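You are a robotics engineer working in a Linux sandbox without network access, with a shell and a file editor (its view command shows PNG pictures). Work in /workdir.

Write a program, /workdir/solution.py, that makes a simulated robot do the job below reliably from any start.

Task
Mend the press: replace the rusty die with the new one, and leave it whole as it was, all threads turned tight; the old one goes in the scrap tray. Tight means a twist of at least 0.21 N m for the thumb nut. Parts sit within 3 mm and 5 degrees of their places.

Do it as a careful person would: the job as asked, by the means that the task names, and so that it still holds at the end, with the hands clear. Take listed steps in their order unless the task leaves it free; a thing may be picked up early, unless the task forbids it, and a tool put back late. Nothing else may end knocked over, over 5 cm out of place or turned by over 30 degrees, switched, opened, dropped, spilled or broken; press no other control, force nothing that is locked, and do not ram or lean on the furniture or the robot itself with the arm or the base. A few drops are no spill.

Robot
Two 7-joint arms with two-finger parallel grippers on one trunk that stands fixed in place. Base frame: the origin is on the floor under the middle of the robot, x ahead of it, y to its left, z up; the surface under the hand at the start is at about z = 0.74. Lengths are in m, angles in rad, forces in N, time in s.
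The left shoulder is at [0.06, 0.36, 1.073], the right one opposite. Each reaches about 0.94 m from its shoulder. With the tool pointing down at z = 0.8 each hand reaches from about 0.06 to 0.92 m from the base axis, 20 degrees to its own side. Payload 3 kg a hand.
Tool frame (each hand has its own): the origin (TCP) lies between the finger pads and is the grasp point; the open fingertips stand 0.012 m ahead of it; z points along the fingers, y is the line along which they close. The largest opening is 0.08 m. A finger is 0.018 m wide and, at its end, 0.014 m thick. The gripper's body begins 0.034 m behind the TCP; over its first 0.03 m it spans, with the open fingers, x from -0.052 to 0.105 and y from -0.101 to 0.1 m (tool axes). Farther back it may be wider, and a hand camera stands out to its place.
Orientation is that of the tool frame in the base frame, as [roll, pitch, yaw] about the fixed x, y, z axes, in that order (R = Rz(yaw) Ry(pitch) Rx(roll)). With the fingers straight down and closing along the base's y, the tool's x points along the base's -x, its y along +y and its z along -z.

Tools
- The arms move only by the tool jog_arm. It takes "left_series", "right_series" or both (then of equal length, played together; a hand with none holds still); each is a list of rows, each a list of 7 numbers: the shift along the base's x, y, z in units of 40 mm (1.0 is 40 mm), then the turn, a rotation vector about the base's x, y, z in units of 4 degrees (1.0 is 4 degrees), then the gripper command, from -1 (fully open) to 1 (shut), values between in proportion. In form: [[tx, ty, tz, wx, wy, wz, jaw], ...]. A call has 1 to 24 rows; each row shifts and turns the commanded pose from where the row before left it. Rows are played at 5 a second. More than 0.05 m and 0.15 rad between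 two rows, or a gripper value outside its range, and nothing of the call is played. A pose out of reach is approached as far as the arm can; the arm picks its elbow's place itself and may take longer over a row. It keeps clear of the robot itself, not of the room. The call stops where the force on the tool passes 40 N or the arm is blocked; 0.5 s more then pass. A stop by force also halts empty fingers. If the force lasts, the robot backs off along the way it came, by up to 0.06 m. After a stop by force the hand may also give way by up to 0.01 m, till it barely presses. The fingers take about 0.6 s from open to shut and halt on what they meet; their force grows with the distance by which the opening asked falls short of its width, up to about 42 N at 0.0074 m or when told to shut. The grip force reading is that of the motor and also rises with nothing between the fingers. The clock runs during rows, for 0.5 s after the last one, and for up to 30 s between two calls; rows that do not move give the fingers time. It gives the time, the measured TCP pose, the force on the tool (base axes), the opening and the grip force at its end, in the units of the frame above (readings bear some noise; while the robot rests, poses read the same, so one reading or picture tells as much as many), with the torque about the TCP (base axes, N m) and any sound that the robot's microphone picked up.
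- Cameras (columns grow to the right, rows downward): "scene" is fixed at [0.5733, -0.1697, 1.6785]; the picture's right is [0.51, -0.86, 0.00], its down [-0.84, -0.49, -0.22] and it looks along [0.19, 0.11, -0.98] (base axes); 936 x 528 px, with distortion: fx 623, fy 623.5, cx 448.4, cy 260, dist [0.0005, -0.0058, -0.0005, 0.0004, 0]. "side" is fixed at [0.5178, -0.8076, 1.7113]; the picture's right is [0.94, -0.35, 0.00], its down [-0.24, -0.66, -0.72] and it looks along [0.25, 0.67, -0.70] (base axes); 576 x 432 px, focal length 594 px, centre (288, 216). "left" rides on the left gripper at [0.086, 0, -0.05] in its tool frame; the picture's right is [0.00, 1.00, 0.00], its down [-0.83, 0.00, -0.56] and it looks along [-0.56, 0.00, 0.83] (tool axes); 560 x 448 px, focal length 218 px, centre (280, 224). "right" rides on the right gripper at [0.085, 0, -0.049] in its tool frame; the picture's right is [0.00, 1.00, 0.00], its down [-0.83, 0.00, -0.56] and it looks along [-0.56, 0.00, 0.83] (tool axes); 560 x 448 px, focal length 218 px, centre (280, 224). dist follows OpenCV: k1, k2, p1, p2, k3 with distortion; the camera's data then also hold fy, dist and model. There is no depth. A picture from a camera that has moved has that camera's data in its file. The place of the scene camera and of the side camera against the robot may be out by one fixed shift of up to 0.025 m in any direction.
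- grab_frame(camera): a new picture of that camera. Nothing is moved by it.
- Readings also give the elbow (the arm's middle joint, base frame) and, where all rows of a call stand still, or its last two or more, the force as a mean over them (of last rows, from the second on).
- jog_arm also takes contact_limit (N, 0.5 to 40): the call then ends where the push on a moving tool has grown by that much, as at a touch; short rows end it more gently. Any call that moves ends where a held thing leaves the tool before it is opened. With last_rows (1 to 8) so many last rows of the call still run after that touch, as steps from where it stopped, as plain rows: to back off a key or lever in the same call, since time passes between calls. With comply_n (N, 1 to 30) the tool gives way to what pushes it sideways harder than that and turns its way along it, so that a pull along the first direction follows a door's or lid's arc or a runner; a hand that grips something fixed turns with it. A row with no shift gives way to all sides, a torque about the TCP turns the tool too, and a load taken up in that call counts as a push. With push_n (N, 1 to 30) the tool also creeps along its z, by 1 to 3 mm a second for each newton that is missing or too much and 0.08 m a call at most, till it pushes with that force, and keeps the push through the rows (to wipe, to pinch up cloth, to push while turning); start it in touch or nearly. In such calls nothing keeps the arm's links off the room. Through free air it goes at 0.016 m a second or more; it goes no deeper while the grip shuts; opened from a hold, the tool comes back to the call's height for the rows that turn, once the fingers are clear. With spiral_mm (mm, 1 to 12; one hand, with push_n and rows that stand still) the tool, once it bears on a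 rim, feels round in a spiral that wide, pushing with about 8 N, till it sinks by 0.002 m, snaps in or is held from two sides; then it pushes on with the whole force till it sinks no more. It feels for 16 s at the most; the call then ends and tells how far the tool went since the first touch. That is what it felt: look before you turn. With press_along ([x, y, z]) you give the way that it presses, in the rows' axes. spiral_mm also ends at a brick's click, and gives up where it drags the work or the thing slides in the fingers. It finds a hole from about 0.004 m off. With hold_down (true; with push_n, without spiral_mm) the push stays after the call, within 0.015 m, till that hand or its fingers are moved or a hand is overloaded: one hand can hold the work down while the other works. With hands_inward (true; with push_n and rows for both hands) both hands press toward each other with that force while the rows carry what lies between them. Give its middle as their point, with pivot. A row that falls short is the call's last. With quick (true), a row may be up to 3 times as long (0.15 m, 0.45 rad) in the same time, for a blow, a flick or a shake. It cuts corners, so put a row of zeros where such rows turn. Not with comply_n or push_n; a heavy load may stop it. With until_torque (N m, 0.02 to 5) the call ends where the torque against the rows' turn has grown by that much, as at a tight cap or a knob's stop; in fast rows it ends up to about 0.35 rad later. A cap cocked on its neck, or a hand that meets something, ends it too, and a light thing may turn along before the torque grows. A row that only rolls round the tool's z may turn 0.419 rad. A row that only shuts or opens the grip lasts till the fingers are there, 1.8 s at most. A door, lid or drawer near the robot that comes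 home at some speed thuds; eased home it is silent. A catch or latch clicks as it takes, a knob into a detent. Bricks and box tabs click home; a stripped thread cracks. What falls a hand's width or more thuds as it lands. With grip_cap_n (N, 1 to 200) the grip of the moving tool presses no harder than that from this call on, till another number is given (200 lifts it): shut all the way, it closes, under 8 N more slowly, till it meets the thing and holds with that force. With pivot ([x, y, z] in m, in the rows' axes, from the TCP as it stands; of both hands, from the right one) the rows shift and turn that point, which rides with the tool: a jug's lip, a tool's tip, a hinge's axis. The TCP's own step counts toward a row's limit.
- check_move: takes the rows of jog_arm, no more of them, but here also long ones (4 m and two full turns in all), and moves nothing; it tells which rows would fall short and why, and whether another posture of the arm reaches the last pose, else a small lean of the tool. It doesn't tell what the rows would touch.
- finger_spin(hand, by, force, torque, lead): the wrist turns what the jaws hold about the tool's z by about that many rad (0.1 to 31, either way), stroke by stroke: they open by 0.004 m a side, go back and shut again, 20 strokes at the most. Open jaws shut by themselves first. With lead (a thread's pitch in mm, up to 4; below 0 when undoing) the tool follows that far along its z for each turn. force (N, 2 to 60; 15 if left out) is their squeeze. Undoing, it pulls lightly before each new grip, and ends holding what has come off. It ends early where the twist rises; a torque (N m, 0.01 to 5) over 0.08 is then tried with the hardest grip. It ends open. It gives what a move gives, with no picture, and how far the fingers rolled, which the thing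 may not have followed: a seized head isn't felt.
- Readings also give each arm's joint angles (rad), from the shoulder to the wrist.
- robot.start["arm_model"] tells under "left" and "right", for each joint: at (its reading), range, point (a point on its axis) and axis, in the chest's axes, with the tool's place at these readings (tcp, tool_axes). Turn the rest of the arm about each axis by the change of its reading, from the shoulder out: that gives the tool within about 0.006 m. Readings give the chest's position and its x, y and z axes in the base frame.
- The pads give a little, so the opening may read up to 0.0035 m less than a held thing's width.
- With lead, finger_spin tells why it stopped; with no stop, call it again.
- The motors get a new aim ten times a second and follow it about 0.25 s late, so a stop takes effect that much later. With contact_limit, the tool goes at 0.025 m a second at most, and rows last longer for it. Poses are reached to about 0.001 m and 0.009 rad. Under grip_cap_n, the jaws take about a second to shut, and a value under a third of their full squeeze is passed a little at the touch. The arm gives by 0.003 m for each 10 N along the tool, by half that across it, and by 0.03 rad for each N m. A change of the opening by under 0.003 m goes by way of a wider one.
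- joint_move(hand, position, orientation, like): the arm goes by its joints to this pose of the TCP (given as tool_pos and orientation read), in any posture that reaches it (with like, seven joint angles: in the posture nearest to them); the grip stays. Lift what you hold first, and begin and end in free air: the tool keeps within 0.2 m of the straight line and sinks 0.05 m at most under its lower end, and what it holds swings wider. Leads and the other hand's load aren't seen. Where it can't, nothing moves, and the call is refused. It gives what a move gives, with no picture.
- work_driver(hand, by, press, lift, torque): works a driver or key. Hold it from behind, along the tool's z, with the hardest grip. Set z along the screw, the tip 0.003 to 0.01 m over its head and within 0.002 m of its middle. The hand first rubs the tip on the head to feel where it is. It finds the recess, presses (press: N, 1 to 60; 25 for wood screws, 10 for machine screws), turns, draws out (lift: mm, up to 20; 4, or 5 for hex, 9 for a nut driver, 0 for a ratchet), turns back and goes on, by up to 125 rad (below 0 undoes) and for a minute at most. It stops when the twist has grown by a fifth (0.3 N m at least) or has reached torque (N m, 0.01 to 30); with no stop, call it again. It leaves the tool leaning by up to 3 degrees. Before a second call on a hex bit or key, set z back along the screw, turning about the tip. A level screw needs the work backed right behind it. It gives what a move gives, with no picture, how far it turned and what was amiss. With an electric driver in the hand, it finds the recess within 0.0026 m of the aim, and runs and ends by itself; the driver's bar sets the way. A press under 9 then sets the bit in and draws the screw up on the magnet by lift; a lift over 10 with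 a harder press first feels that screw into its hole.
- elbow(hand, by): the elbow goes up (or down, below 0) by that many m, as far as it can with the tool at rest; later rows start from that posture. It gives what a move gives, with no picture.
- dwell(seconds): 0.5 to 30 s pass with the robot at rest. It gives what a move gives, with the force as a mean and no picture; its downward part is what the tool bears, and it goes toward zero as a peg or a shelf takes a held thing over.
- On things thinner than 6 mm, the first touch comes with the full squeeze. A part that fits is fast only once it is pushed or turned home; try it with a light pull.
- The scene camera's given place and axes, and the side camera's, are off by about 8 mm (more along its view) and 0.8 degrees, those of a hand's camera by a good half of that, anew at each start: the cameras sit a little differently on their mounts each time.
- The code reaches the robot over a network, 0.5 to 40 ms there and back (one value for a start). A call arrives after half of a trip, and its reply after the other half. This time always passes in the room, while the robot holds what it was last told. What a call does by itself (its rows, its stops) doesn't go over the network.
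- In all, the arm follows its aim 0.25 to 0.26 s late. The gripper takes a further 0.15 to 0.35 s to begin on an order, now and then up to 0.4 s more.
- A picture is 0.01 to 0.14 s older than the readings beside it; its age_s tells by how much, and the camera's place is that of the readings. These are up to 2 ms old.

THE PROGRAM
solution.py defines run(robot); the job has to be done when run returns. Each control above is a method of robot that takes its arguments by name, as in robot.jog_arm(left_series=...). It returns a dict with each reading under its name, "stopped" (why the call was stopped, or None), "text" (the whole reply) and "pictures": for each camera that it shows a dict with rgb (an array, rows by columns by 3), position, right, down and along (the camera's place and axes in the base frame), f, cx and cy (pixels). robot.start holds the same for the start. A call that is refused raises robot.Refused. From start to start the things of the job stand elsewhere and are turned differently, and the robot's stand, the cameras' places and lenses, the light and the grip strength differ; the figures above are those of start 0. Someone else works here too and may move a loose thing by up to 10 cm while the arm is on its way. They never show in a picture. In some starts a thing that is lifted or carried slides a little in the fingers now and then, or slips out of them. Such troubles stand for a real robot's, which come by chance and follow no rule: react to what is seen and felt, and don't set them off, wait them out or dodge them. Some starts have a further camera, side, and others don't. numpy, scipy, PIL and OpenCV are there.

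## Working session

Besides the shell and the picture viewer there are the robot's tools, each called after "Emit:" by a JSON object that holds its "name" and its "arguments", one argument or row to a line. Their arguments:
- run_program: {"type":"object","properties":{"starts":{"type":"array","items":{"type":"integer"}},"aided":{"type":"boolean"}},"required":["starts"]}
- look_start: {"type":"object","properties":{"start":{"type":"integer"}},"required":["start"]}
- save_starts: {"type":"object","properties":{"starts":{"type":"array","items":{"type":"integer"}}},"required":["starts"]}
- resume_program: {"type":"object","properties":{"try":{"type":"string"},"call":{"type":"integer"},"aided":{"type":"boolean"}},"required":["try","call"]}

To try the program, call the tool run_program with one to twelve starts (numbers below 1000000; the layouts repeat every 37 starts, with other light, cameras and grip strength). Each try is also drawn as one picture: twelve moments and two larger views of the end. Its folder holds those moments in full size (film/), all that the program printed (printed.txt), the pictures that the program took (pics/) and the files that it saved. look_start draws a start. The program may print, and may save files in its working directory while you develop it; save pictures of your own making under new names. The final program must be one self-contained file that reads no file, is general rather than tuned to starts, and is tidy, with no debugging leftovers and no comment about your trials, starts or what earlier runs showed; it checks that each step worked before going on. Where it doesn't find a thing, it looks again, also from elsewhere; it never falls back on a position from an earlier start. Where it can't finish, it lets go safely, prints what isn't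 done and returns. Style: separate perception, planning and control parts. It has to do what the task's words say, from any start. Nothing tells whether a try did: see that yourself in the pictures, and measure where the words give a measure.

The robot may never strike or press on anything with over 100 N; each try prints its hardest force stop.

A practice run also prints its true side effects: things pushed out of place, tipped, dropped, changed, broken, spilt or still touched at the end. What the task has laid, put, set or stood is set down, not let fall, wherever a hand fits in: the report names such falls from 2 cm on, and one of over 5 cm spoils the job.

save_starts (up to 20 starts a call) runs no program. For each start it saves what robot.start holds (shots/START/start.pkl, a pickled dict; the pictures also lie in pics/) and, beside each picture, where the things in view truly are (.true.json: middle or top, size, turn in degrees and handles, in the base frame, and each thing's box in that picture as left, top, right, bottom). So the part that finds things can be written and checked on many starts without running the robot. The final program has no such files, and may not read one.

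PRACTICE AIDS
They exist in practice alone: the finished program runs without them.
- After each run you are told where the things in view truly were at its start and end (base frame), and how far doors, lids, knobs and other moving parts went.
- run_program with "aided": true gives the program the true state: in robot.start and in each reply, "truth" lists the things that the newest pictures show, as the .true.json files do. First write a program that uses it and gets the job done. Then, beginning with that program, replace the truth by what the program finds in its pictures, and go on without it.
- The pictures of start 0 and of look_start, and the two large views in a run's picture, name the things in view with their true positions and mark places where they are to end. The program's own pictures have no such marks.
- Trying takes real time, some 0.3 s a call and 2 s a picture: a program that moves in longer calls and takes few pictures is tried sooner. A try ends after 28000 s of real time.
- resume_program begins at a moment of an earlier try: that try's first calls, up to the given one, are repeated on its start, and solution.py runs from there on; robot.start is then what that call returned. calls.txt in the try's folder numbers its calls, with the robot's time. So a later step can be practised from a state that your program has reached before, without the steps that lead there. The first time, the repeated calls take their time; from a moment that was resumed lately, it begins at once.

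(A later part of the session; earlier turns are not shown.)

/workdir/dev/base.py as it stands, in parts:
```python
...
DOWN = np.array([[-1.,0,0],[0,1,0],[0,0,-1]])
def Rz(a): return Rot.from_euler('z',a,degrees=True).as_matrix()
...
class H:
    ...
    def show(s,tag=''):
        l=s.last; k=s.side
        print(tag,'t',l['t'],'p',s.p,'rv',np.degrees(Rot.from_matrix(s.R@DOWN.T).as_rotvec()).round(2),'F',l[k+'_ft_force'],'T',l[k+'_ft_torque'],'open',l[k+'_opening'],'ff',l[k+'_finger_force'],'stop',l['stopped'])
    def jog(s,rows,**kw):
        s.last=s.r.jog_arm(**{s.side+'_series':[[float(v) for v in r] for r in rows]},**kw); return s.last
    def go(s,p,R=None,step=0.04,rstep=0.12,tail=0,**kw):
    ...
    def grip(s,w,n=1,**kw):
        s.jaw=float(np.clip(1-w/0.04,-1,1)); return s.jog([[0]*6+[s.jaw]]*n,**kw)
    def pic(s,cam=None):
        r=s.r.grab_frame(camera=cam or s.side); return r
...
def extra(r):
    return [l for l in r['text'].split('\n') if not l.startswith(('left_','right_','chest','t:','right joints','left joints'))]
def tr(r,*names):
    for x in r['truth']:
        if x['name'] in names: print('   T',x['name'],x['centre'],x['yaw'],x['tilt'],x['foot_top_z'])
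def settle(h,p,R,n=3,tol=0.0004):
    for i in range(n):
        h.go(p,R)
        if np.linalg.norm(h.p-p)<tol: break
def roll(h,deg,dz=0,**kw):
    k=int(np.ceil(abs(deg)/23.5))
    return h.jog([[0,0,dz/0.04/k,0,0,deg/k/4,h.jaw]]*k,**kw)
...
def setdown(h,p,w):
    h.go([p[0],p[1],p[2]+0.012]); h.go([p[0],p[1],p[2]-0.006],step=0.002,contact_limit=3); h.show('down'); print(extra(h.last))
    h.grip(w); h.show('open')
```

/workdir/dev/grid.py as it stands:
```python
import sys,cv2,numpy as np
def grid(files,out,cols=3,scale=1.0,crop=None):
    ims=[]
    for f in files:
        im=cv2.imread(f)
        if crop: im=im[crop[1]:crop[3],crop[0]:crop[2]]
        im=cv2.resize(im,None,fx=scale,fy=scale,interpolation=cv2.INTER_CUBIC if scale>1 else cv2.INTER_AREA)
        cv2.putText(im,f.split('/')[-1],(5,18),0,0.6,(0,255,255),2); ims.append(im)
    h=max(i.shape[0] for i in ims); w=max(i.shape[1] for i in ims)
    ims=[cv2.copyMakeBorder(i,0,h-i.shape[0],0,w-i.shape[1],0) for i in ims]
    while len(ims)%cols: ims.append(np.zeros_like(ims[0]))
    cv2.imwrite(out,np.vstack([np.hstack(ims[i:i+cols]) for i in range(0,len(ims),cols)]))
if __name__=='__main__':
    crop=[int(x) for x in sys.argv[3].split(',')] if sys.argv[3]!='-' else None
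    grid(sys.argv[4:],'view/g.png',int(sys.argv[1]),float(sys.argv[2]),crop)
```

View /workdir/view/g.png

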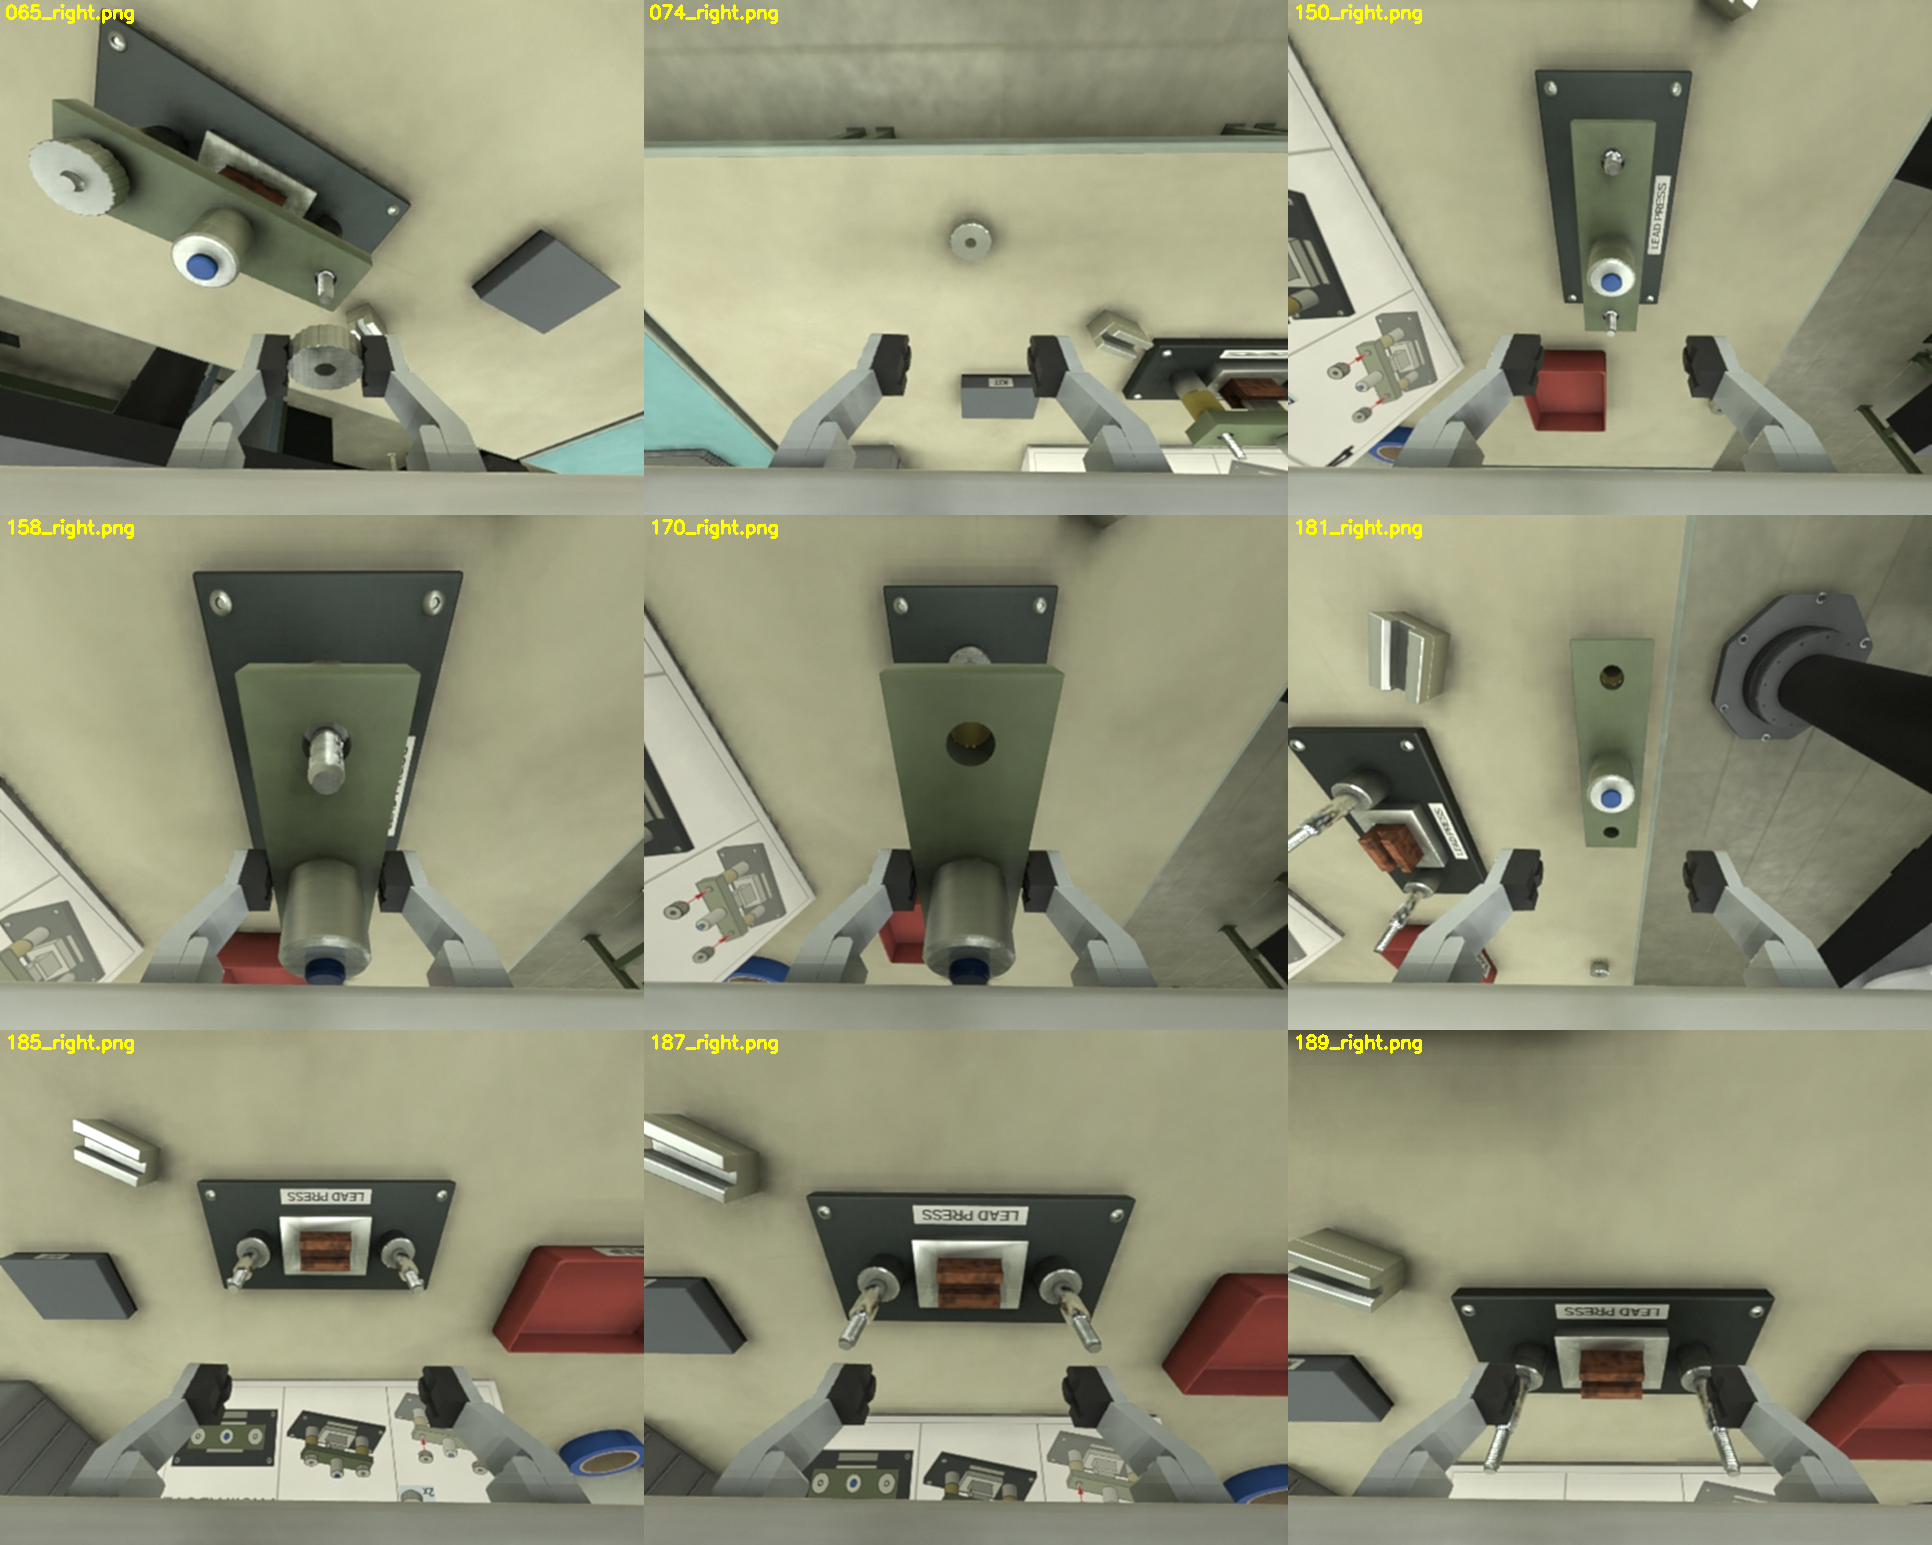

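```bash
cd /workdir; cat > dev/e6.py <<'E'
def run(robot):
    r=H(robot,'right')
    b=np.array([0.768,-0.015,0.])
    r.grip(0.045)
    R=Rz(90)@DOWN
    g=b+[0,-0.004,0.778]
    r.go(g+[0,0,0.06],R); r.go(g,R,step=0.005,contact_limit=5); r.show('at die'); settle(r,g,R); r.pic()
    r.go(g-[0,0,0.02],R,step=0.002,contact_limit=5); r.show('probe lower'); r.pic()
    settle(r,g,R)
    r.grip(0,grip_cap_n=30); r.show('grip'); r.pic()
    for i in range(4):
        r.jog([[0,0,0.125,0,0,0,1]]); r.show('lift'); tr(r.pic(),'rusty die')
    r.go(g+[0,0,0.05],R); r.pic()
    for off in ([0,0],[0.001,0],[0.002,0],[0.003,0],[0,0.001],[0,0.002],[0,0.003],[0,-0.002]):
        o=np.array([*off,0])
        settle(r,g+o+[0,0,0.02],R); r.show('above %s'%off)
        r.jog([[0,0,-0.05,0,0,0,1]]*12,contact_limit=8); r.show('  down'); tr(r.pic(),'rusty die')
        r.jog([[0,0,0.125,0,0,0,1]]*4)
    r.go(g+[0,0,0.07],R); r.go([0.62,-0.25,0.85],R); setdown(r,[0.62,-0.25,0.766],0.05);r.go(r.p+[0,0,0.08]); r.pic()
    r.go([b[0],b[1],0.9],DOWN); r.grip(0.08); r.pic()
    r.go([b[0],b[1],0.85],DOWN); r.pic()
    r.go([b[0]-0.05,b[1],0.82],DOWN); r.pic()
    r.go([b[0],b[1],0.86],Rz(90)@DOWN); r.pic()
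    r.go([b[0],b[1],0.86],Rz(180)@DOWN); r.pic()
E
cat dev/base.py dev/e6.py > solution.py
```

```text
(no output)
```

Emit:
{"name": "resume_program", "arguments": {
  "try": "007_start1",
  "call": 160,
  "aided": true
}}

```text
start 1: the program ran to its end; ended at 327 s after 87 calls; force stops 0; side effects: none; picture: runs/008_start1/film.png
truly, at the start (base frame, m): new die middle [0.699, -0.163, 0.753], turned 63.0 degrees; punch bridge middle [0.768, -0.015, 0.807], turned -90.0 degrees; thumb nut middle [0.768, 0.043, 0.815], turned -90.0 degrees; thumb nut middle [0.768, -0.073, 0.815], turned -90.0 degrees; rusty die middle [0.768, -0.015, 0.765], turned -90.0 degrees; former scrap top [0.828, 0.255, 0.744], turned -90.0 degrees; kitting block middle [0.818, -0.265, 0.749], turned -90.0 degrees
truly, at the end (base frame, m): new die middle [0.699, -0.163, 0.753], turned 63.0 degrees; punch bridge middle [0.58, -0.099, 0.773], turned -90.0 degrees; thumb nut middle [0.599, 0.3, 0.747], turned -85.0 degrees; thumb nut middle [0.601, -0.299, 0.747], turned 135.0 degrees; rusty die middle [0.621, -0.246, 0.753], turned -90.0 degrees; former scrap top [0.828, 0.255, 0.744], turned -90.0 degrees; kitting block middle [0.818, -0.265, 0.749], turned -90.0 degrees; press leaflet middle [1.064, 0.0, 0.873], turned -89.0 degrees; scrap tray middle [0.828, 0.255, 0.756], turned -90.0 degrees
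-2.3] T [-0.03, 0.02, 0.02] open 0.026 ff 28.4 stop None
  down t 286.3 p [ 0.768  -0.0182  0.7782] rv [-0.06  0.39 90.1 ] F [0.7, -0.7, -1.9] T [0.06, 0.05, 0.0] open 0.026 ff 28.4 stop stopped in row 12 (right hand): the force on the tool changed by as much as was asked; the commanded pose now lies on the row's line, as far along as the tool got
   T rusty die [0.768, -0.015, 0.766] -90.0 0 [0.752, 0.779]
above [0, 0.002] t 289.9 p [ 0.7686 -0.0173  0.7979] rv [-0.16  0.02 90.1 ] F [0.6, 0.5, -2.2] T [0.0, 0.03, 0.01] open 0.026 ff 28.1 stop None
  down t 292.3 p [ 0.7682 -0.018   0.7858] rv [-0.16  0.02 90.1 ] F [0.0, -0.6, -0.8] T [-0.03, 0.0, 0.0] open 0.026 ff 27.9 stop stopped in row 10 (right hand): the force on the tool changed by as much as was asked; the commanded pose now lies on the row's line, as far along as the tool got
   T rusty die [0.768, -0.015, 0.773] -90.0 1 [0.76, 0.787]
above [0, 0.003] t 295.9 p [ 0.7683 -0.016   0.7986] rv [-0.11  0.07 90.1 ] F [-0.5, -0.2, -1.2] T [-0.04, 0.0, -0.02] open 0.026 ff 28.5 stop None
  down t 298.3 p [ 0.7675 -0.0173  0.7867] rv [-0.02  0.16 90.16] F [0.0, -0.5, -1.4] T [0.02, 0.01, 0.0] open 0.026 ff 28.5 stop stopped in row 9 (right hand): the force on the tool changed by as much as was asked; the commanded pose now lies on the row's line, as far along as the tool got
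   T rusty die [0.768, -0.014, 0.774] -90.0 0 [0.761, 0.788]
above [0, -0.002] t 301.9 p [ 0.7684 -0.0214  0.7983] rv [ 0.43  0.16 89.59] F [-0.3, 0.9, -2.1] T [0.0, -0.01, 0.03] open 0.026 ff 27.6 stop None
  down t 304.4 p [ 0.7681 -0.0194  0.7859] rv [ 0.39 -0.06 89.7 ] F [-0.8, 2.8, 0.6] T [0.03, -0.02, 0.0] open 0.026 ff 27.9 stop stopped in row 10 (right hand): the force on the tool changed by as much as was asked; the commanded pose now lies on the row's line, as far along as the tool got
   T rusty die [0.768, -0.016, 0.774] -90.0 0 [0.76, 0.787]
down t 312.0 p [ 0.6212 -0.2496  0.766 ] rv [ 0.39  0.03 89.82] F [-0.4, -1.4, -1.3] T [0.0, 0.03, 0.01] open 0.026 ff 28.1 stop stopped in row 9 (right hand): the force on the tool changed by as much as was asked; the commanded pose now lies on the row's line, as far along as the tool got
["stopped in row 9 (right hand): the force on the tool changed by as much as was asked; the commanded pose now lies on the row's line, as far along as the tool got"]
open t 313.1 p [ 0.6211 -0.2493  0.766 ] rv [ 0.39  0.03 89.82] F [-0.3, -0.4, 0.3] T [0.0, 0.04, -0.03] open 0.0497 ff 0.1 stop None
```

```bash
cd /workdir; head -26 runs/008_start1/printed.txt | cut -c1-150;  F=($(ls runs/008_start1/pics/*right.png)); N=${#F[@]}; python3 dev/grid.py 3 2 130,130,430,410 ${F[1]} ${F[2]} ${F[8]} ${F[$((N-6))]} ${F[$((N-4))]} ${F[$((N-2))]} 
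```

```text
at die t 247.1 p [ 0.7669 -0.0189  0.7775] rv [-0.39 -0.21 89.76] F [0.7, 0.2, 0.0] T [0.03, -0.04, 0.05] open 0.0451 ff 0.0 stop None
probe lower t 251.0 p [ 0.7682 -0.0192  0.7746] rv [-0.21 -0.3  89.76] F [0.2, 0.5, -0.1] T [0.02, -0.02, 0.02] open 0.0451 ff 0.1 stop stopped in row
grip t 254.7 p [ 0.7678 -0.0188  0.778 ] rv [ 0.25  0.34 89.93] F [0.3, 0.5, -0.3] T [-0.01, 0.05, 0.0] open 0.026 ff 28.5 stop None
lift t 255.5 p [ 0.7678 -0.0188  0.7828] rv [ 0.25  0.34 89.93] F [-0.1, 0.5, -1.4] T [-0.02, 0.0, 0.0] open 0.026 ff 28.7 stop None
   T rusty die [0.768, -0.016, 0.77] -90.0 0 [0.757, 0.784]
lift t 256.2 p [ 0.7677 -0.0188  0.7872] rv [ 0.21  0.39 89.76] F [-0.8, 0.0, -2.0] T [-0.05, 0.02, 0.0] open 0.026 ff 28.0 stop None
   T rusty die [0.768, -0.016, 0.775] -90.0 0 [0.761, 0.788]
lift t 257.0 p [ 0.7678 -0.0187  0.7936] rv [ 0.21  0.39 89.76] F [0.0, -0.1, -2.6] T [0.0, 0.01, 0.03] open 0.026 ff 27.8 stop None
   T rusty die [0.768, -0.016, 0.781] -90.0 0 [0.768, 0.795]
lift t 257.8 p [ 0.7675 -0.019   0.7976] rv [ 0.3   0.48 89.76] F [-0.1, 0.3, -2.3] T [0.02, -0.04, 0.02] open 0.026 ff 28.2 stop None
   T rusty die [0.768, -0.016, 0.785] -90.0 0 [0.772, 0.799]
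above [0, 0] t 260.3 p [ 0.7679 -0.0191  0.798 ] rv [ 0.16  0.16 89.87] F [-0.1, 0.7, -2.1] T [-0.06, 0.01, 0.02] open 0.026 ff 28.3 stop None
  down t 263.5 p [ 0.7682 -0.0188  0.7779] rv [ 0.16  0.16 89.87] F [0.4, 2.3, -0.1] T [0.0, 0.01, 0.04] open 0.026 ff 27.9 stop stopped in row 12 (ri
   T rusty die [0.768, -0.016, 0.766] -90.0 0 [0.752, 0.779]
above [0.001, 0] t 267.1 p [ 0.7693 -0.0194  0.7978] rv [ 0.25  0.25 89.82] F [1.0, 0.9, -1.2] T [0.0, -0.01, -0.02] open 0.026 ff 28.1 stop None
  down t 269.5 p [ 0.7688 -0.0191  0.786 ] rv [ 0.21  0.21 89.93] F [-2.3, -0.1, -0.6] T [-0.04, 0.0, 0.03] open 0.026 ff 28.4 stop stopped in row 9 (
   T rusty die [0.769, -0.016, 0.774] -90.0 0 [0.76, 0.787]
above [0.002, 0] t 273.0 p [ 0.7696 -0.0192  0.799 ] rv [-0.34 -0.34 90.27] F [0.1, -0.1, -1.3] T [0.01, 0.0, -0.01] open 0.026 ff 28.6 stop None
  down t 275.3 p [ 0.7689 -0.0187  0.7861] rv [-0.43 -0.07 90.22] F [-0.8, 0.3, -0.6] T [-0.01, -0.02, 0.01] open 0.026 ff 28.4 stop stopped in row 9 
   T rusty die [0.769, -0.015, 0.774] -90.0 1 [0.76, 0.787]
above [0.003, 0] t 277.4 p [ 0.771  -0.0191  0.7978] rv [ 0.21 -0.15 90.22] F [0.2, 0.5, -0.8] T [-0.04, -0.01, 0.02] open 0.026 ff 28.1 stop None
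  down t 279.6 p [ 0.7726 -0.0185  0.7879] rv [-0.16 -0.16 90.1 ] F [0.0, 0.5, -0.3] T [0.01, -0.03, 0.0] open 0.026 ff 28.5 stop stopped in row 9 (ri
   T rusty die [0.773, -0.015, 0.775] -90.0 1 [0.762, 0.789]
above [0, 0.001] t 283.2 p [ 0.7682 -0.0173  0.7986] rv [-0.15  0.48 90.1 ] F [0.3, 0.5, -2.3] T [-0.03, 0.02, 0.02] open 0.026 ff 28.4 stop None
  down t 286.3 p [ 0.768  -0.0182  0.7782] rv [-0.06  0.39 90.1 ] F [0.7, -0.7, -1.9] T [0.06, 0.05, 0.0] open 0.026 ff 28.4 stop stopped in row 12 (r
   T rusty die [0.768, -0.015, 0.766] -90.0 0 [0.752, 0.779]
```

View /workdir/view/g.png

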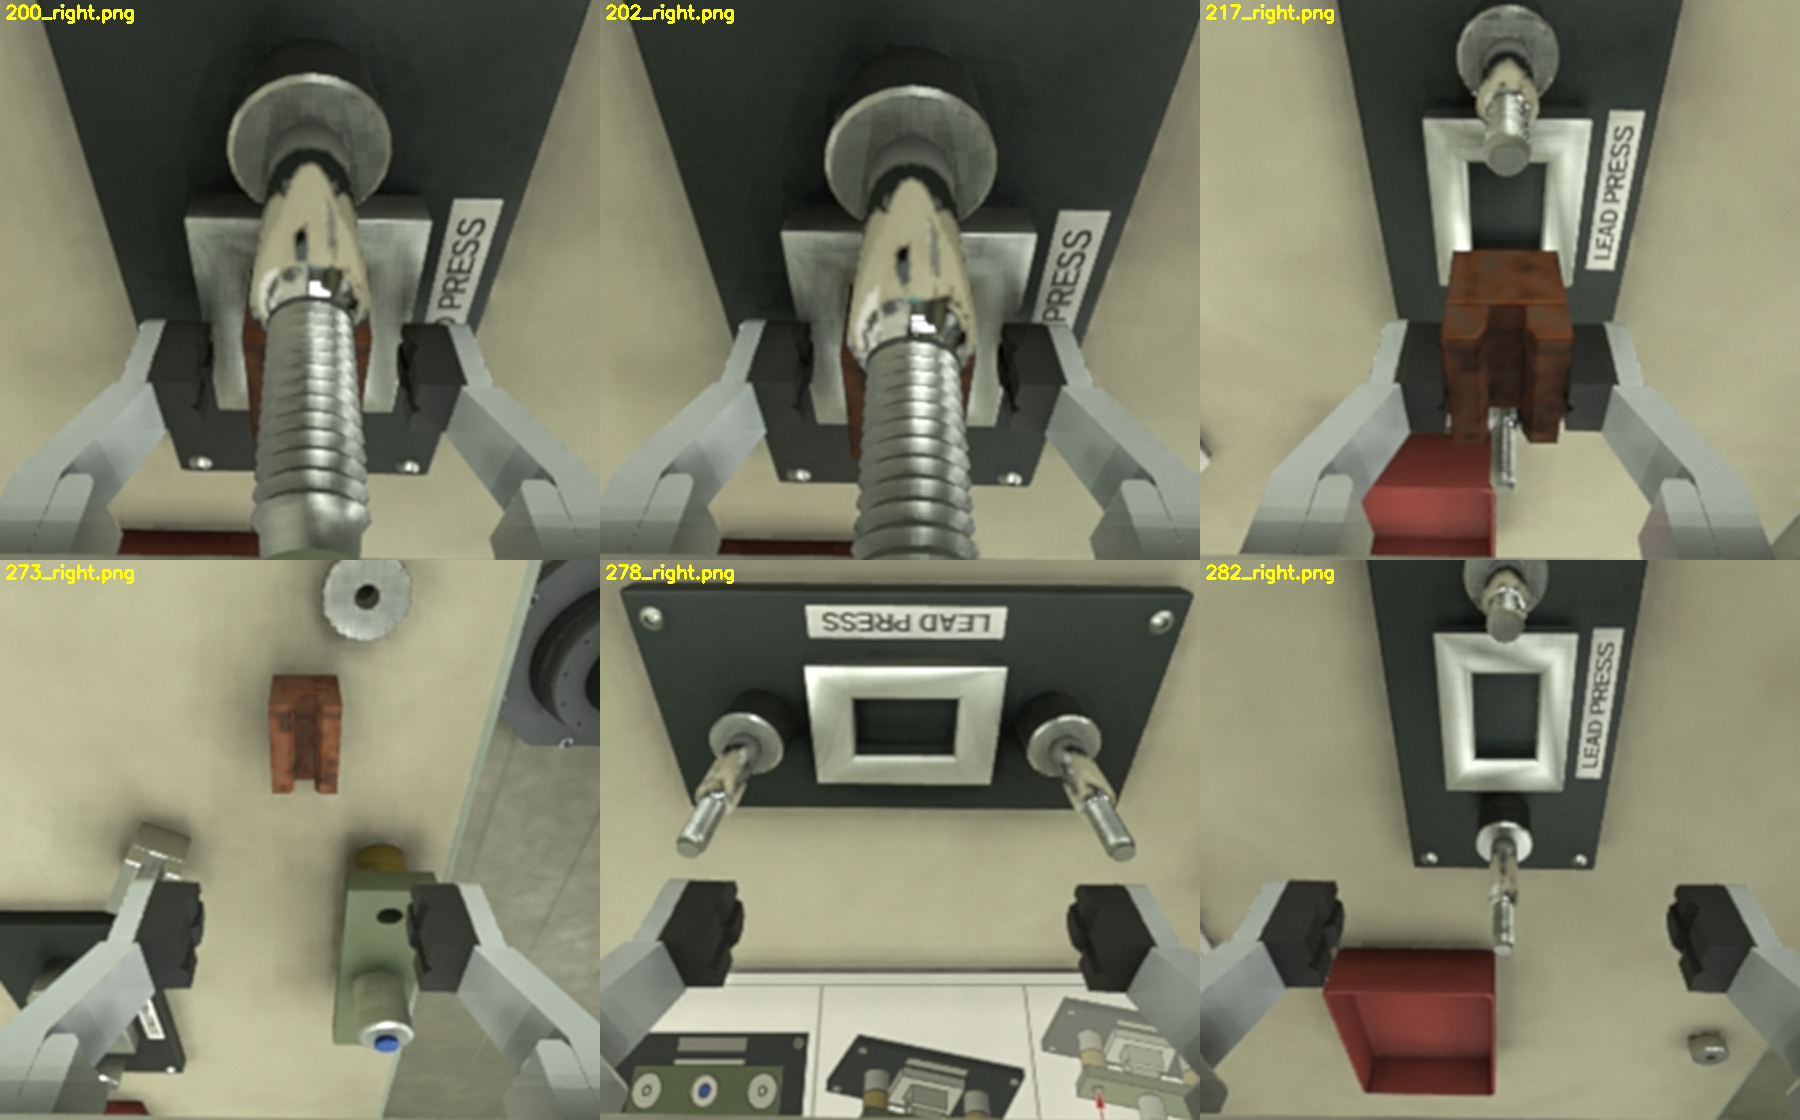

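```bash
cd /workdir; cat > dev/e7.py <<'E'
def run(robot):
    r=H(robot,'right')
    b=np.array([0.768,-0.015,0.])
    r.grip(0.045)
    R=Rz(90)@DOWN
    r.go(r.p+[0,0,0.03]); roll(r,-90)
    p=np.array([0.621,-0.246-0.004,0.766]); r.go(p+[0,0,0.13],R); r.go(p+[0,0,0.02],R); settle(r,p,R); r.grip(0,grip_cap_n=60); r.show('grip')
    g=b+[0,-0.0045,0.778]
    r.go(p+[0,0,0.11],R); r.go(g+[0,0,0.09],R); r.go(g+[0,0,0.03],R)
    for mode in ('push','comply','spiral'):
      for off,yaw in (([0.0015,0],0),([0.0015,0.0015],2),([-0.003,0.002],0)):
        o=np.array([*off,0]); Ro=Rz(yaw)@R
        settle(r,g+o+[0,0,0.014],Ro); r.show('%s above %s'%(mode,off))
        if mode=='push': r.jog([[0,0,0,0,0,0,1]]*12,push_n=15)
        if mode=='comply': r.jog([[0,0,0,0,0,0,1]]*12,push_n=12,comply_n=2)
        if mode=='spiral': r.jog([[0,0,0,0,0,0,1]]*3,push_n=12,spiral_mm=4)
        r.show('  down'); print('  ',extra(r.last)); tr(r.pic(),'rusty die')
        r.jog([[0,0,0.125,0,0,0,1]]*4)
    settle(r,g+[0,0,0.014],R); r.jog([[0,0,0,0,0,0,1]]*3,push_n=12,spiral_mm=4); r.show('in'); r.grip(0.045); r.go(r.p+[0,0,0.1]);tr(r.pic(),'rusty die')
    r.grip(0.06)
    p=np.array([0.58,-0.0995,0.777]); r.go(p+[0,0,0.11],R); r.go(p+[0,0,0.02],R); settle(r,p,R); r.grip(0,grip_cap_n=200); r.show('grip')
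    g=b+[0,-0.0005,0.811]
    r.go(p+[0,0,0.11],R); r.go(g+[0,0,0.07],R)
    for off,yaw in (([0,0],0),([0.0015,0],0),([0,0.0015],0),([0,0],1.5),([0.003,0],0),([0,0.003],0)):
        o=np.array([*off,0]); Ro=Rz(yaw)@R
        settle(r,g+o+[0,0,0.058],Ro); r.show('above %s %s'%(off,yaw))
        r.jog([[0,0,-0.1,0,0,0,1]]*16,contact_limit=15); r.show('  down'); tr(r.pic(),'punch bridge')
        if r.p[2]>0.813:
            r.jog([[0,0,0,0,0,0,1]]*12,push_n=12,comply_n=2); r.show('  comply'); print('  ',extra(r.last)); tr(r.pic(),'punch bridge')
        r.go([*r.p[:2],0.87],step=0.01)
    settle(r,g+[0,0,0.058],R); r.jog([[0,0,-0.1,0,0,0,1]]*16,contact_limit=15); r.show('  down'); r.grip(0.06); r.go(r.p+[0,0,0.08]);tr(r.pic(),'punch bridge')
E
sed -i "s/'stop',l\['stopped'\])/'stop',(l['stopped'] or '')[:70])/" dev/base.py; cat dev/base.py dev/e7.py > solution.py
```

```text
(no output)
```

Emit:
{"name": "resume_program", "arguments": {
  "try": "008_start1",
  "call": 247,
  "aided": true
}}

```text
start 1: the program ran to its end; ended at 497 s after 126 calls; force stops 0; side effects: none; picture: runs/009_start1/film.png
truly, at the start (base frame, m): new die middle [0.699, -0.163, 0.753], turned 63.0 degrees; punch bridge middle [0.768, -0.015, 0.807], turned -90.0 degrees; thumb nut middle [0.768, 0.043, 0.815], turned -90.0 degrees; thumb nut middle [0.768, -0.073, 0.815], turned -90.0 degrees; rusty die middle [0.768, -0.015, 0.765], turned -90.0 degrees; former scrap top [0.828, 0.255, 0.744], turned -90.0 degrees; kitting block middle [0.818, -0.265, 0.749], turned -90.0 degrees
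truly, at the end (base frame, m): new die middle [0.699, -0.163, 0.753], turned 63.0 degrees; punch bridge middle [0.768, -0.015, 0.807], turned -90.0 degrees; thumb nut middle [0.599, 0.3, 0.747], turned -85.0 degrees; thumb nut middle [0.601, -0.299, 0.747], turned 135.0 degrees; rusty die middle [0.768, -0.015, 0.765], turned -91.0 degrees; former scrap top [0.828, 0.255, 0.744], turned -90.0 degrees; kitting block middle [0.818, -0.265, 0.749], turned -90.0 degrees; press leaflet middle [1.064, 0.0, 0.873], turned -89.0 degrees; scrap tray middle [0.828, 0.255, 0.756], turned -90.0 degrees
T [0.03, 0.07, 0.03] open 0.0422 ff 35.1 stop stopped in row 16 (right hand): the force on the tool changed by as mu
   T punch bridge [0.769, -0.015, 0.807] -90.0 0 [0.774, 0.84]
above [0, 0.0015] 0 t 455.9 p [ 0.7682 -0.014   0.8686] rv [ 0.21 -0.15 89.99] F [0.2, 1.0, -4.9] T [0.0, 0.01, -0.01] open 0.0422 ff 34.7 stop 
  down t 459.9 p [ 0.7681 -0.0157  0.8117] rv [ 0.12 -0.06 89.99] F [-0.3, -0.5, -3.7] T [-0.11, 0.04, 0.0] open 0.0422 ff 34.9 stop stopped in row 16 (right hand): the force on the tool changed by as mu
   T punch bridge [0.768, -0.015, 0.807] -90.0 0 [0.774, 0.84]
above [0, 0] 1.5 t 463.2 p [ 0.7681 -0.0152  0.8691] rv [ 0.07  0.25 91.31] F [-0.3, 0.4, -4.4] T [0.0, 0.0, -0.02] open 0.0422 ff 34.6 stop 
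  down t 467.2 p [ 0.7678 -0.0159  0.8118] rv [ 0.06 -0.3  90.5 ] F [-0.6, -1.1, -1.9] T [0.1, -0.04, -0.27] open 0.0422 ff 35.0 stop stopped in row 16 (right hand): the force on the tool changed by as mu
   T punch bridge [0.768, -0.015, 0.807] -90.0 0 [0.774, 0.84]
above [0.003, 0] 0 t 471.2 p [ 0.7711 -0.0157  0.8694] rv [ 0.02 -0.16 90.22] F [-0.4, 0.0, -3.7] T [0.03, -0.01, -0.02] open 0.0422 ff 35.0 stop 
  down t 473.7 p [ 0.7702 -0.0154  0.8431] rv [ 0.11 -0.16 90.33] F [-2.2, 0.1, -4.1] T [-0.01, 0.1, 0.05] open 0.0422 ff 35.5 stop stopped in row 10 (right hand): the force on the tool changed by as mu
   T punch bridge [0.77, -0.015, 0.838] -90.0 0 [0.805, 0.872]
  comply t 476.7 p [ 0.7686 -0.0158  0.8118] rv [ 0.38 -0.43 89.99] F [-1.5, -1.1, 5.9] T [0.18, 0.16, 0.03] open 0.0422 ff 35.2 stop 
   []
   T punch bridge [0.768, -0.015, 0.807] -90.0 0 [0.774, 0.84]
above [0, 0.003] 0 t 480.6 p [ 0.768  -0.0121  0.8688] rv [-0.47  0.52 89.99] F [-0.1, 0.4, -3.8] T [0.02, 0.0, 0.03] open 0.0422 ff 34.8 stop 
  down t 483.1 p [ 0.7681 -0.0148  0.8408] rv [-0.66  0.6  89.99] F [0.2, -1.7, -4.3] T [-0.12, -0.04, 0.01] open 0.0419 ff 35.1 stop stopped in row 10 (right hand): the force on the tool changed by as mu
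   T punch bridge [0.768, -0.014, 0.836] -90.0 1 [0.801, 0.87]
  comply t 486.1 p [ 0.768  -0.0153  0.8119] rv [-0.39  0.06 89.99] F [0.7, 0.0, 7.3] T [-0.17, 0.1, -0.07] open 0.042 ff 34.7 stop 
   []
   T punch bridge [0.768, -0.015, 0.807] -90.0 0 [0.774, 0.84]
  down t 494.1 p [ 0.7683 -0.0156  0.8118] rv [-0.06  0.12 89.99] F [-3.4, -3.9, -1.4] T [-0.01, 0.02, 0.03] open 0.042 ff 34.6 stop stopped in row 16 (right hand): the force on the tool changed by as mu
   T punch bridge [0.768, -0.015, 0.807] -90.0 0 [0.774, 0.84]
```

```bash
cd /workdir; head -42 runs/009_start1/printed.txt | cut -c1-190; tail -2 runs/009_start1/calls.txt
```

```text
grip t 338.0 p [ 0.6212 -0.2494  0.7664] rv [-0.42  0.48 89.99] F [-0.4, -0.8, -0.5] T [0.02, 0.03, 0.02] open 0.0258 ff 35.3 stop 
push above [0.0015, 0] t 344.3 p [ 0.769  -0.0194  0.7923] rv [-0.02  0.16 89.99] F [1.0, 0.4, -2.2] T [0.0, 0.01, 0.02] open 0.0258 ff 35.0 stop 
  down t 347.2 p [ 0.7686 -0.0192  0.7781] rv [ 0.07  0.25 90.22] F [-2.3, -0.5, 1.3] T [0.04, 0.09, 0.09] open 0.0255 ff 35.6 stop 
   []
   T rusty die [0.768, -0.015, 0.766] -90.0 0 [0.752, 0.779]
push above [0.0015, 0.0015] t 350.8 p [ 0.7691 -0.0186  0.7923] rv [ 0.29  0.3  92.11] F [0.4, 0.5, -3.5] T [0.03, 0.0, 0.02] open 0.0258 ff 35.1 stop 
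  down t 353.7 p [ 0.7696 -0.0175  0.7874] rv [ 0.2   0.3  91.71] F [-10.5, -3.8, 13.5] T [-0.17, 0.1, -0.24] open 0.0258 ff 35.0 stop 
   []
   T rusty die [0.77, -0.014, 0.775] -88.0 0 [0.761, 0.788]
push above [-0.003, 0.002] t 357.2 p [ 0.7655 -0.0182  0.7928] rv [-0.25 -0.25 89.99] F [0.7, -0.4, -1.4] T [0.01, 0.02, 0.02] open 0.0258 ff 34.8 stop 
  down t 360.2 p [ 0.7677 -0.019   0.7779] rv [-0.39 -0.39 90.1 ] F [1.3, -4.0, 12.7] T [-0.08, 0.12, 0.1] open 0.0258 ff 35.6 stop 
   []
   T rusty die [0.768, -0.015, 0.766] -90.0 1 [0.752, 0.779]
comply above [0.0015, 0] t 363.7 p [ 0.7696 -0.0201  0.7919] rv [ 0.25 -0.02 90.1 ] F [0.4, -0.1, -1.5] T [-0.02, -0.02, 0.01] open 0.0258 ff 35.2 stop 
  down t 366.6 p [ 0.7681 -0.0193  0.778 ] rv [-0.07 -0.07 89.99] F [0.8, 0.5, 7.6] T [0.12, 0.08, 0.0] open 0.0258 ff 35.0 stop 
   []
   T rusty die [0.768, -0.015, 0.765] -90.0 0 [0.752, 0.779]
comply above [0.0015, 0.0015] t 370.3 p [ 0.7689 -0.0175  0.7914] rv [-0.02  0.25 91.88] F [-0.6, -0.4, -1.6] T [0.01, 0.0, -0.02] open 0.0258 ff 34.2 stop 
  down t 373.2 p [ 0.7681 -0.019   0.7858] rv [-0.11 -0.39 91.59] F [-1.2, -0.4, 11.4] T [0.04, -0.02, -0.16] open 0.0258 ff 35.0 stop 
   []
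   T rusty die [0.768, -0.015, 0.773] -89.0 0 [0.76, 0.787]
comply above [-0.003, 0.002] t 376.7 p [ 0.7649 -0.0183  0.7916] rv [-0.21  0.24 89.99] F [-0.2, 1.2, -1.9] T [0.0, 0.01, -0.01] open 0.0258 ff 35.5 stop 
  down t 379.6 p [ 0.7682 -0.019   0.7778] rv [-0.21  0.06 89.99] F [-0.8, -1.6, 10.3] T [-0.03, 0.11, 0.04] open 0.0258 ff 34.9 stop 
   []
   T rusty die [0.768, -0.015, 0.765] -90.0 0 [0.752, 0.779]
spiral above [0.0015, 0] t 383.2 p [ 0.7694 -0.0195  0.7921] rv [ 0.39  0.39 89.99] F [-0.1, -0.5, -1.7] T [0.03, 0.0, -0.04] open 0.0258 ff 34.6 stop 
  down t 386.2 p [ 0.768  -0.0194  0.7779] rv [-0.12 -0.03 89.82] F [0.0, -0.3, -0.2] T [-0.05, 0.01, 0.02] open 0.0258 ff 34.5 stop stopped in row 3 (right hand): it sank and bears again, o
   ['the right tool went since the first touch: [-0.0012, -0.0001, -0.0084]', 'stopped in row 3 (right hand): it sank and bears again, or is held from two sides; the commanded pose is now th
   T rusty die [0.768, -0.015, 0.766] -90.0 0 [0.752, 0.779]
spiral above [0.0015, 0.0015] t 389.7 p [ 0.769  -0.0182  0.7924] rv [ 0.3   0.03 92.39] F [-0.5, -0.4, -1.9] T [0.04, 0.0, 0.0] open 0.0258 ff 34.3 stop 
  down t 393.2 p [ 0.7682 -0.019   0.778 ] rv [-0.16  0.11 89.99] F [1.1, 0.3, 0.0] T [0.02, 0.02, 0.02] open 0.0258 ff 35.3 stop stopped in row 3 (right hand): it sank and bears again, or i
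   ['the right tool went since the first touch: [-0.0006, -0.0005, -0.0085]', 'stopped in row 3 (right hand): it sank and bears again, or is held from two sides; the commanded pose is now th
   T rusty die [0.768, -0.015, 0.765] -90.0 0 [0.752, 0.779]
spiral above [-0.003, 0.002] t 396.7 p [ 0.765  -0.0174  0.7928] rv [-0.12 -0.48 89.99] F [-0.5, -0.2, -1.5] T [-0.01, 0.01, -0.02] open 0.0258 ff 34.7 stop 
  down t 400.5 p [ 0.7683 -0.0193  0.7782] rv [-0.15  0.3  89.99] F [0.6, 0.2, 0.1] T [0.04, -0.01, -0.01] open 0.0258 ff 34.7 stop stopped in row 3 (right hand): it sank and bears again, or
   ['the right tool went since the first touch: [0.0032, -0.0021, -0.01]', 'stopped in row 3 (right hand): it sank and bears again, or is held from two sides; the commanded pose is now the m
   T rusty die [0.768, -0.015, 0.766] -90.0 0 [0.752, 0.779]
in t 422.0 p [ 0.7678 -0.0192  0.7779] rv [-0.34  0.02 88.67] F [3.1, 0.6, 7.0] T [0.14, 0.05, 0.73] open 0.0259 ff 34.9 stop 
   T rusty die [0.768, -0.015, 0.765] -91.0 0 [0.752, 0.779]
grip t 433.1 p [ 0.5798 -0.1     0.7777] rv [-0.07 -0.07 90.16] F [-0.1, -1.3, 2.2] T [-0.04, -0.03, 0.02] open 0.0422 ff 35.2 stop 
above [0, 0] 0 t 439.4 p [ 0.7685 -0.0152  0.8688] rv [ 0.03  0.03 89.7 ] F [-0.8, 0.6, -3.8] T [-0.02, -0.03, 0.02] open 0.0422 ff 35.3 stop 
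  down t 443.1 p [ 0.7683 -0.0159  0.8118] rv [-0.16  0.02 89.99] F [-5.4, -2.6, 7.2] T [-0.07, 0.17, 0.18] open 0.0422 ff 35.4 stop 
372 496.9 s jog_arm
373 496.9 s grab_frame
```

```bash
cd /workdir; cat > dev/e8.py <<'E'
def run(robot):
    r=H(robot,'right'); r.grip(0.05)
    p=np.array([0.601,-0.299,0.7545]); r.go(p+[0,0,0.13],DOWN); r.go(p+[0,0,0.02]); settle(r,p,DOWN); r.grip(0,grip_cap_n=20); r.show('grip'); r.pic()
    n=np.array([0.768,-0.0732,0.8225])
    r.go(p+[0,0,0.11]); r.go(n+[0,0,0.04]); roll(r,210); R=Rz(210)@DOWN
    for off in ([0,0],[0.001,0],[0.002,0],[0,0.002],[0.003,0]):
        o=np.array([*off,0])
        settle(r,n+o+[0,0,0.022],R); r.show('above %s'%off)
        if off==[0,0]: r.pic()
        r.jog([[0,0,-0.05,0,0,0,1]]*12,contact_limit=5); r.show('  down'); tr(r.pic(),'thumb nut')
        if r.p[2]>0.832:
            r.jog([[0,0,0,0,0,0,1]]*12,push_n=6,comply_n=1.5); r.show('  comply'); tr(r.pic(),'thumb nut')
        if r.p[2]>0.832:
            r.jog([[0,0,0,0,0,0,1]]*3,push_n=6,spiral_mm=4); r.show('  spiral'); print(extra(r.last)); tr(r.pic(),'thumb nut')
        r.go([*r.p[:2],0.845],step=0.01)
    settle(r,n+[0,0,0.022],R); r.jog([[0,0,-0.05,0,0,0,1]]*12,contact_limit=5); r.show('  down')
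    for i in range(12):
        r.jog([[0,0,-0.02,0,0,0,1]]); r.show('press')
        roll(r,-280,dz=-0.00097,quick=True,until_torque=0.12); r.show('turn'); stop=r.last['stopped']; print(extra(r.last)); tr(r.pic(),'thumb nut')
        if stop: break
        r.grip(0.042); r.jog([[0,0,0.02,0,0,0,r.jaw]]); roll(r,280); r.grip(0,grip_cap_n=20)
E
cat dev/base.py dev/e8.py > solution.py
```

```text
(no output)
```

Emit:
{"name": "resume_program", "arguments": {
  "try": "009_start1",
  "call": 373,
  "aided": true
}}

```text
start 1: the program ran to its end; ended at 642 s after 108 calls; force stops 0; side effects: former nut1 is still touched; picture: runs/010_start1/film.png
truly, at the start (base frame, m): new die middle [0.699, -0.163, 0.753], turned 63.0 degrees; punch bridge middle [0.768, -0.015, 0.807], turned -90.0 degrees; thumb nut middle [0.768, 0.043, 0.815], turned -90.0 degrees; thumb nut middle [0.768, -0.073, 0.815], turned -90.0 degrees; rusty die middle [0.768, -0.015, 0.765], turned -90.0 degrees; former scrap top [0.828, 0.255, 0.744], turned -90.0 degrees; kitting block middle [0.818, -0.265, 0.749], turned -90.0 degrees
truly, at the end (base frame, m): new die middle [0.699, -0.163, 0.753], turned 63.0 degrees; punch bridge middle [0.768, -0.015, 0.807], turned -90.0 degrees; thumb nut middle [0.599, 0.3, 0.747], turned -85.0 degrees; thumb nut middle [0.768, -0.073, 0.815], turned -30.0 degrees; rusty die middle [0.768, -0.015, 0.765], turned -91.0 degrees; former scrap top [0.828, 0.255, 0.744], turned -90.0 degrees; kitting block middle [0.818, -0.265, 0.749], turned -90.0 degrees; press leaflet middle [1.064, 0.0, 0.873], turned -89.0 degrees; scrap tray middle [0.828, 0.255, 0.756], turned -90.0 degrees
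rv [   0.18   -0.08 -149.92] F [-0.3, -0.5, 1.8] T [0.03, 0.01, 0.03] open 0.0293 ff 20.4 stop 
turn t 589.8 p [ 0.7681 -0.0733  0.8284] rv [  0.35  -0.1  -70.34] F [-1.0, -0.4, 2.6] T [0.0, 0.03, 0.01] open 0.0293 ff 20.8 stop 
[]
   T thumb nut [0.599, 0.3, 0.747] -85.0 0 [0.74, 0.754]
   T thumb nut [0.768, -0.073, 0.82] -136.0 0 [0.813, 0.827]
press t 597.2 p [ 0.768  -0.0733  0.8281] rv [   0.22   -0.23 -150.09] F [-0.2, -0.7, 2.1] T [-0.02, 0.02, 0.03] open 0.0284 ff 17.2 stop 
turn t 600.1 p [ 0.7681 -0.0734  0.8271] rv [  0.28  -0.2  -70.34] F [-1.3, -1.2, 4.7] T [0.0, 0.06, 0.02] open 0.0284 ff 17.3 stop 
[]
   T thumb nut [0.599, 0.3, 0.747] -85.0 0 [0.74, 0.754]
   T thumb nut [0.768, -0.073, 0.819] -56.0 0 [0.812, 0.826]
press t 608.2 p [ 0.7681 -0.0734  0.8271] rv [   0.22   -0.23 -150.09] F [-0.9, 0.3, 2.1] T [-0.02, 0.0, -0.02] open 0.0293 ff 17.7 stop 
turn t 611.1 p [ 0.768  -0.0734  0.8262] rv [  0.22   0.14 -70.22] F [-1.1, -0.1, 3.4] T [0.05, 0.04, -0.06] open 0.0293 ff 16.8 stop 
[]
   T thumb nut [0.599, 0.3, 0.747] -85.0 0 [0.74, 0.754]
   T thumb nut [0.768, -0.073, 0.818] 24.0 0 [0.811, 0.825]
press t 619.1 p [ 0.7676 -0.0734  0.8261] rv [   0.29    0.12 -150.21] F [-1.0, 0.1, 2.8] T [-0.02, 0.03, 0.01] open 0.0296 ff 17.4 stop 
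turn t 622.0 p [ 0.768  -0.0737  0.8249] rv [  0.38  -0.05 -70.16] F [0.0, -0.1, 3.0] T [0.01, 0.02, -0.03] open 0.0296 ff 17.5 stop 
[]
   T thumb nut [0.599, 0.3, 0.747] -85.0 0 [0.74, 0.754]
   T thumb nut [0.768, -0.073, 0.817] 104.0 0 [0.81, 0.824]
press t 628.9 p [ 0.7674 -0.0738  0.8244] rv [   0.11   -0.42 -150.09] F [-3.8, -1.8, 2.6] T [-0.01, -0.06, 0.0] open 0.0287 ff 17.4 stop 
turn t 631.9 p [ 0.7683 -0.0741  0.8236] rv [  0.25  -0.03 -70.22] F [0.2, -0.7, 3.2] T [-0.07, -0.14, 0.04] open 0.0286 ff 17.6 stop 
[]
   T thumb nut [0.599, 0.3, 0.747] -85.0 0 [0.74, 0.754]
   T thumb nut [0.768, -0.073, 0.816] -176.0 0 [0.809, 0.823]
press t 639.4 p [ 0.7677 -0.0734  0.8233] rv [   0.26   -0.06 -149.92] F [-0.9, -0.6, 3.1] T [0.0, 0.01, 0.03] open 0.0293 ff 20.7 stop 
turn t 642.1 p [ 0.769  -0.0736  0.8222] rv [  0.1    0.1  -14.19] F [0.5, -0.2, 1.6] T [-0.17, -0.04, 0.06] open 0.0287 ff 18.5 stop stopped in row 11 (right hand): the torque grew by the amount asked; t
['stopped in row 11 (right hand): the torque grew by the amount asked; the commanded pose is now the measured one']
   T thumb nut [0.599, 0.3, 0.747] -85.0 0 [0.74, 0.754]
   T thumb nut [0.768, -0.073, 0.815] -30.0 0 [0.808, 0.822]
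```

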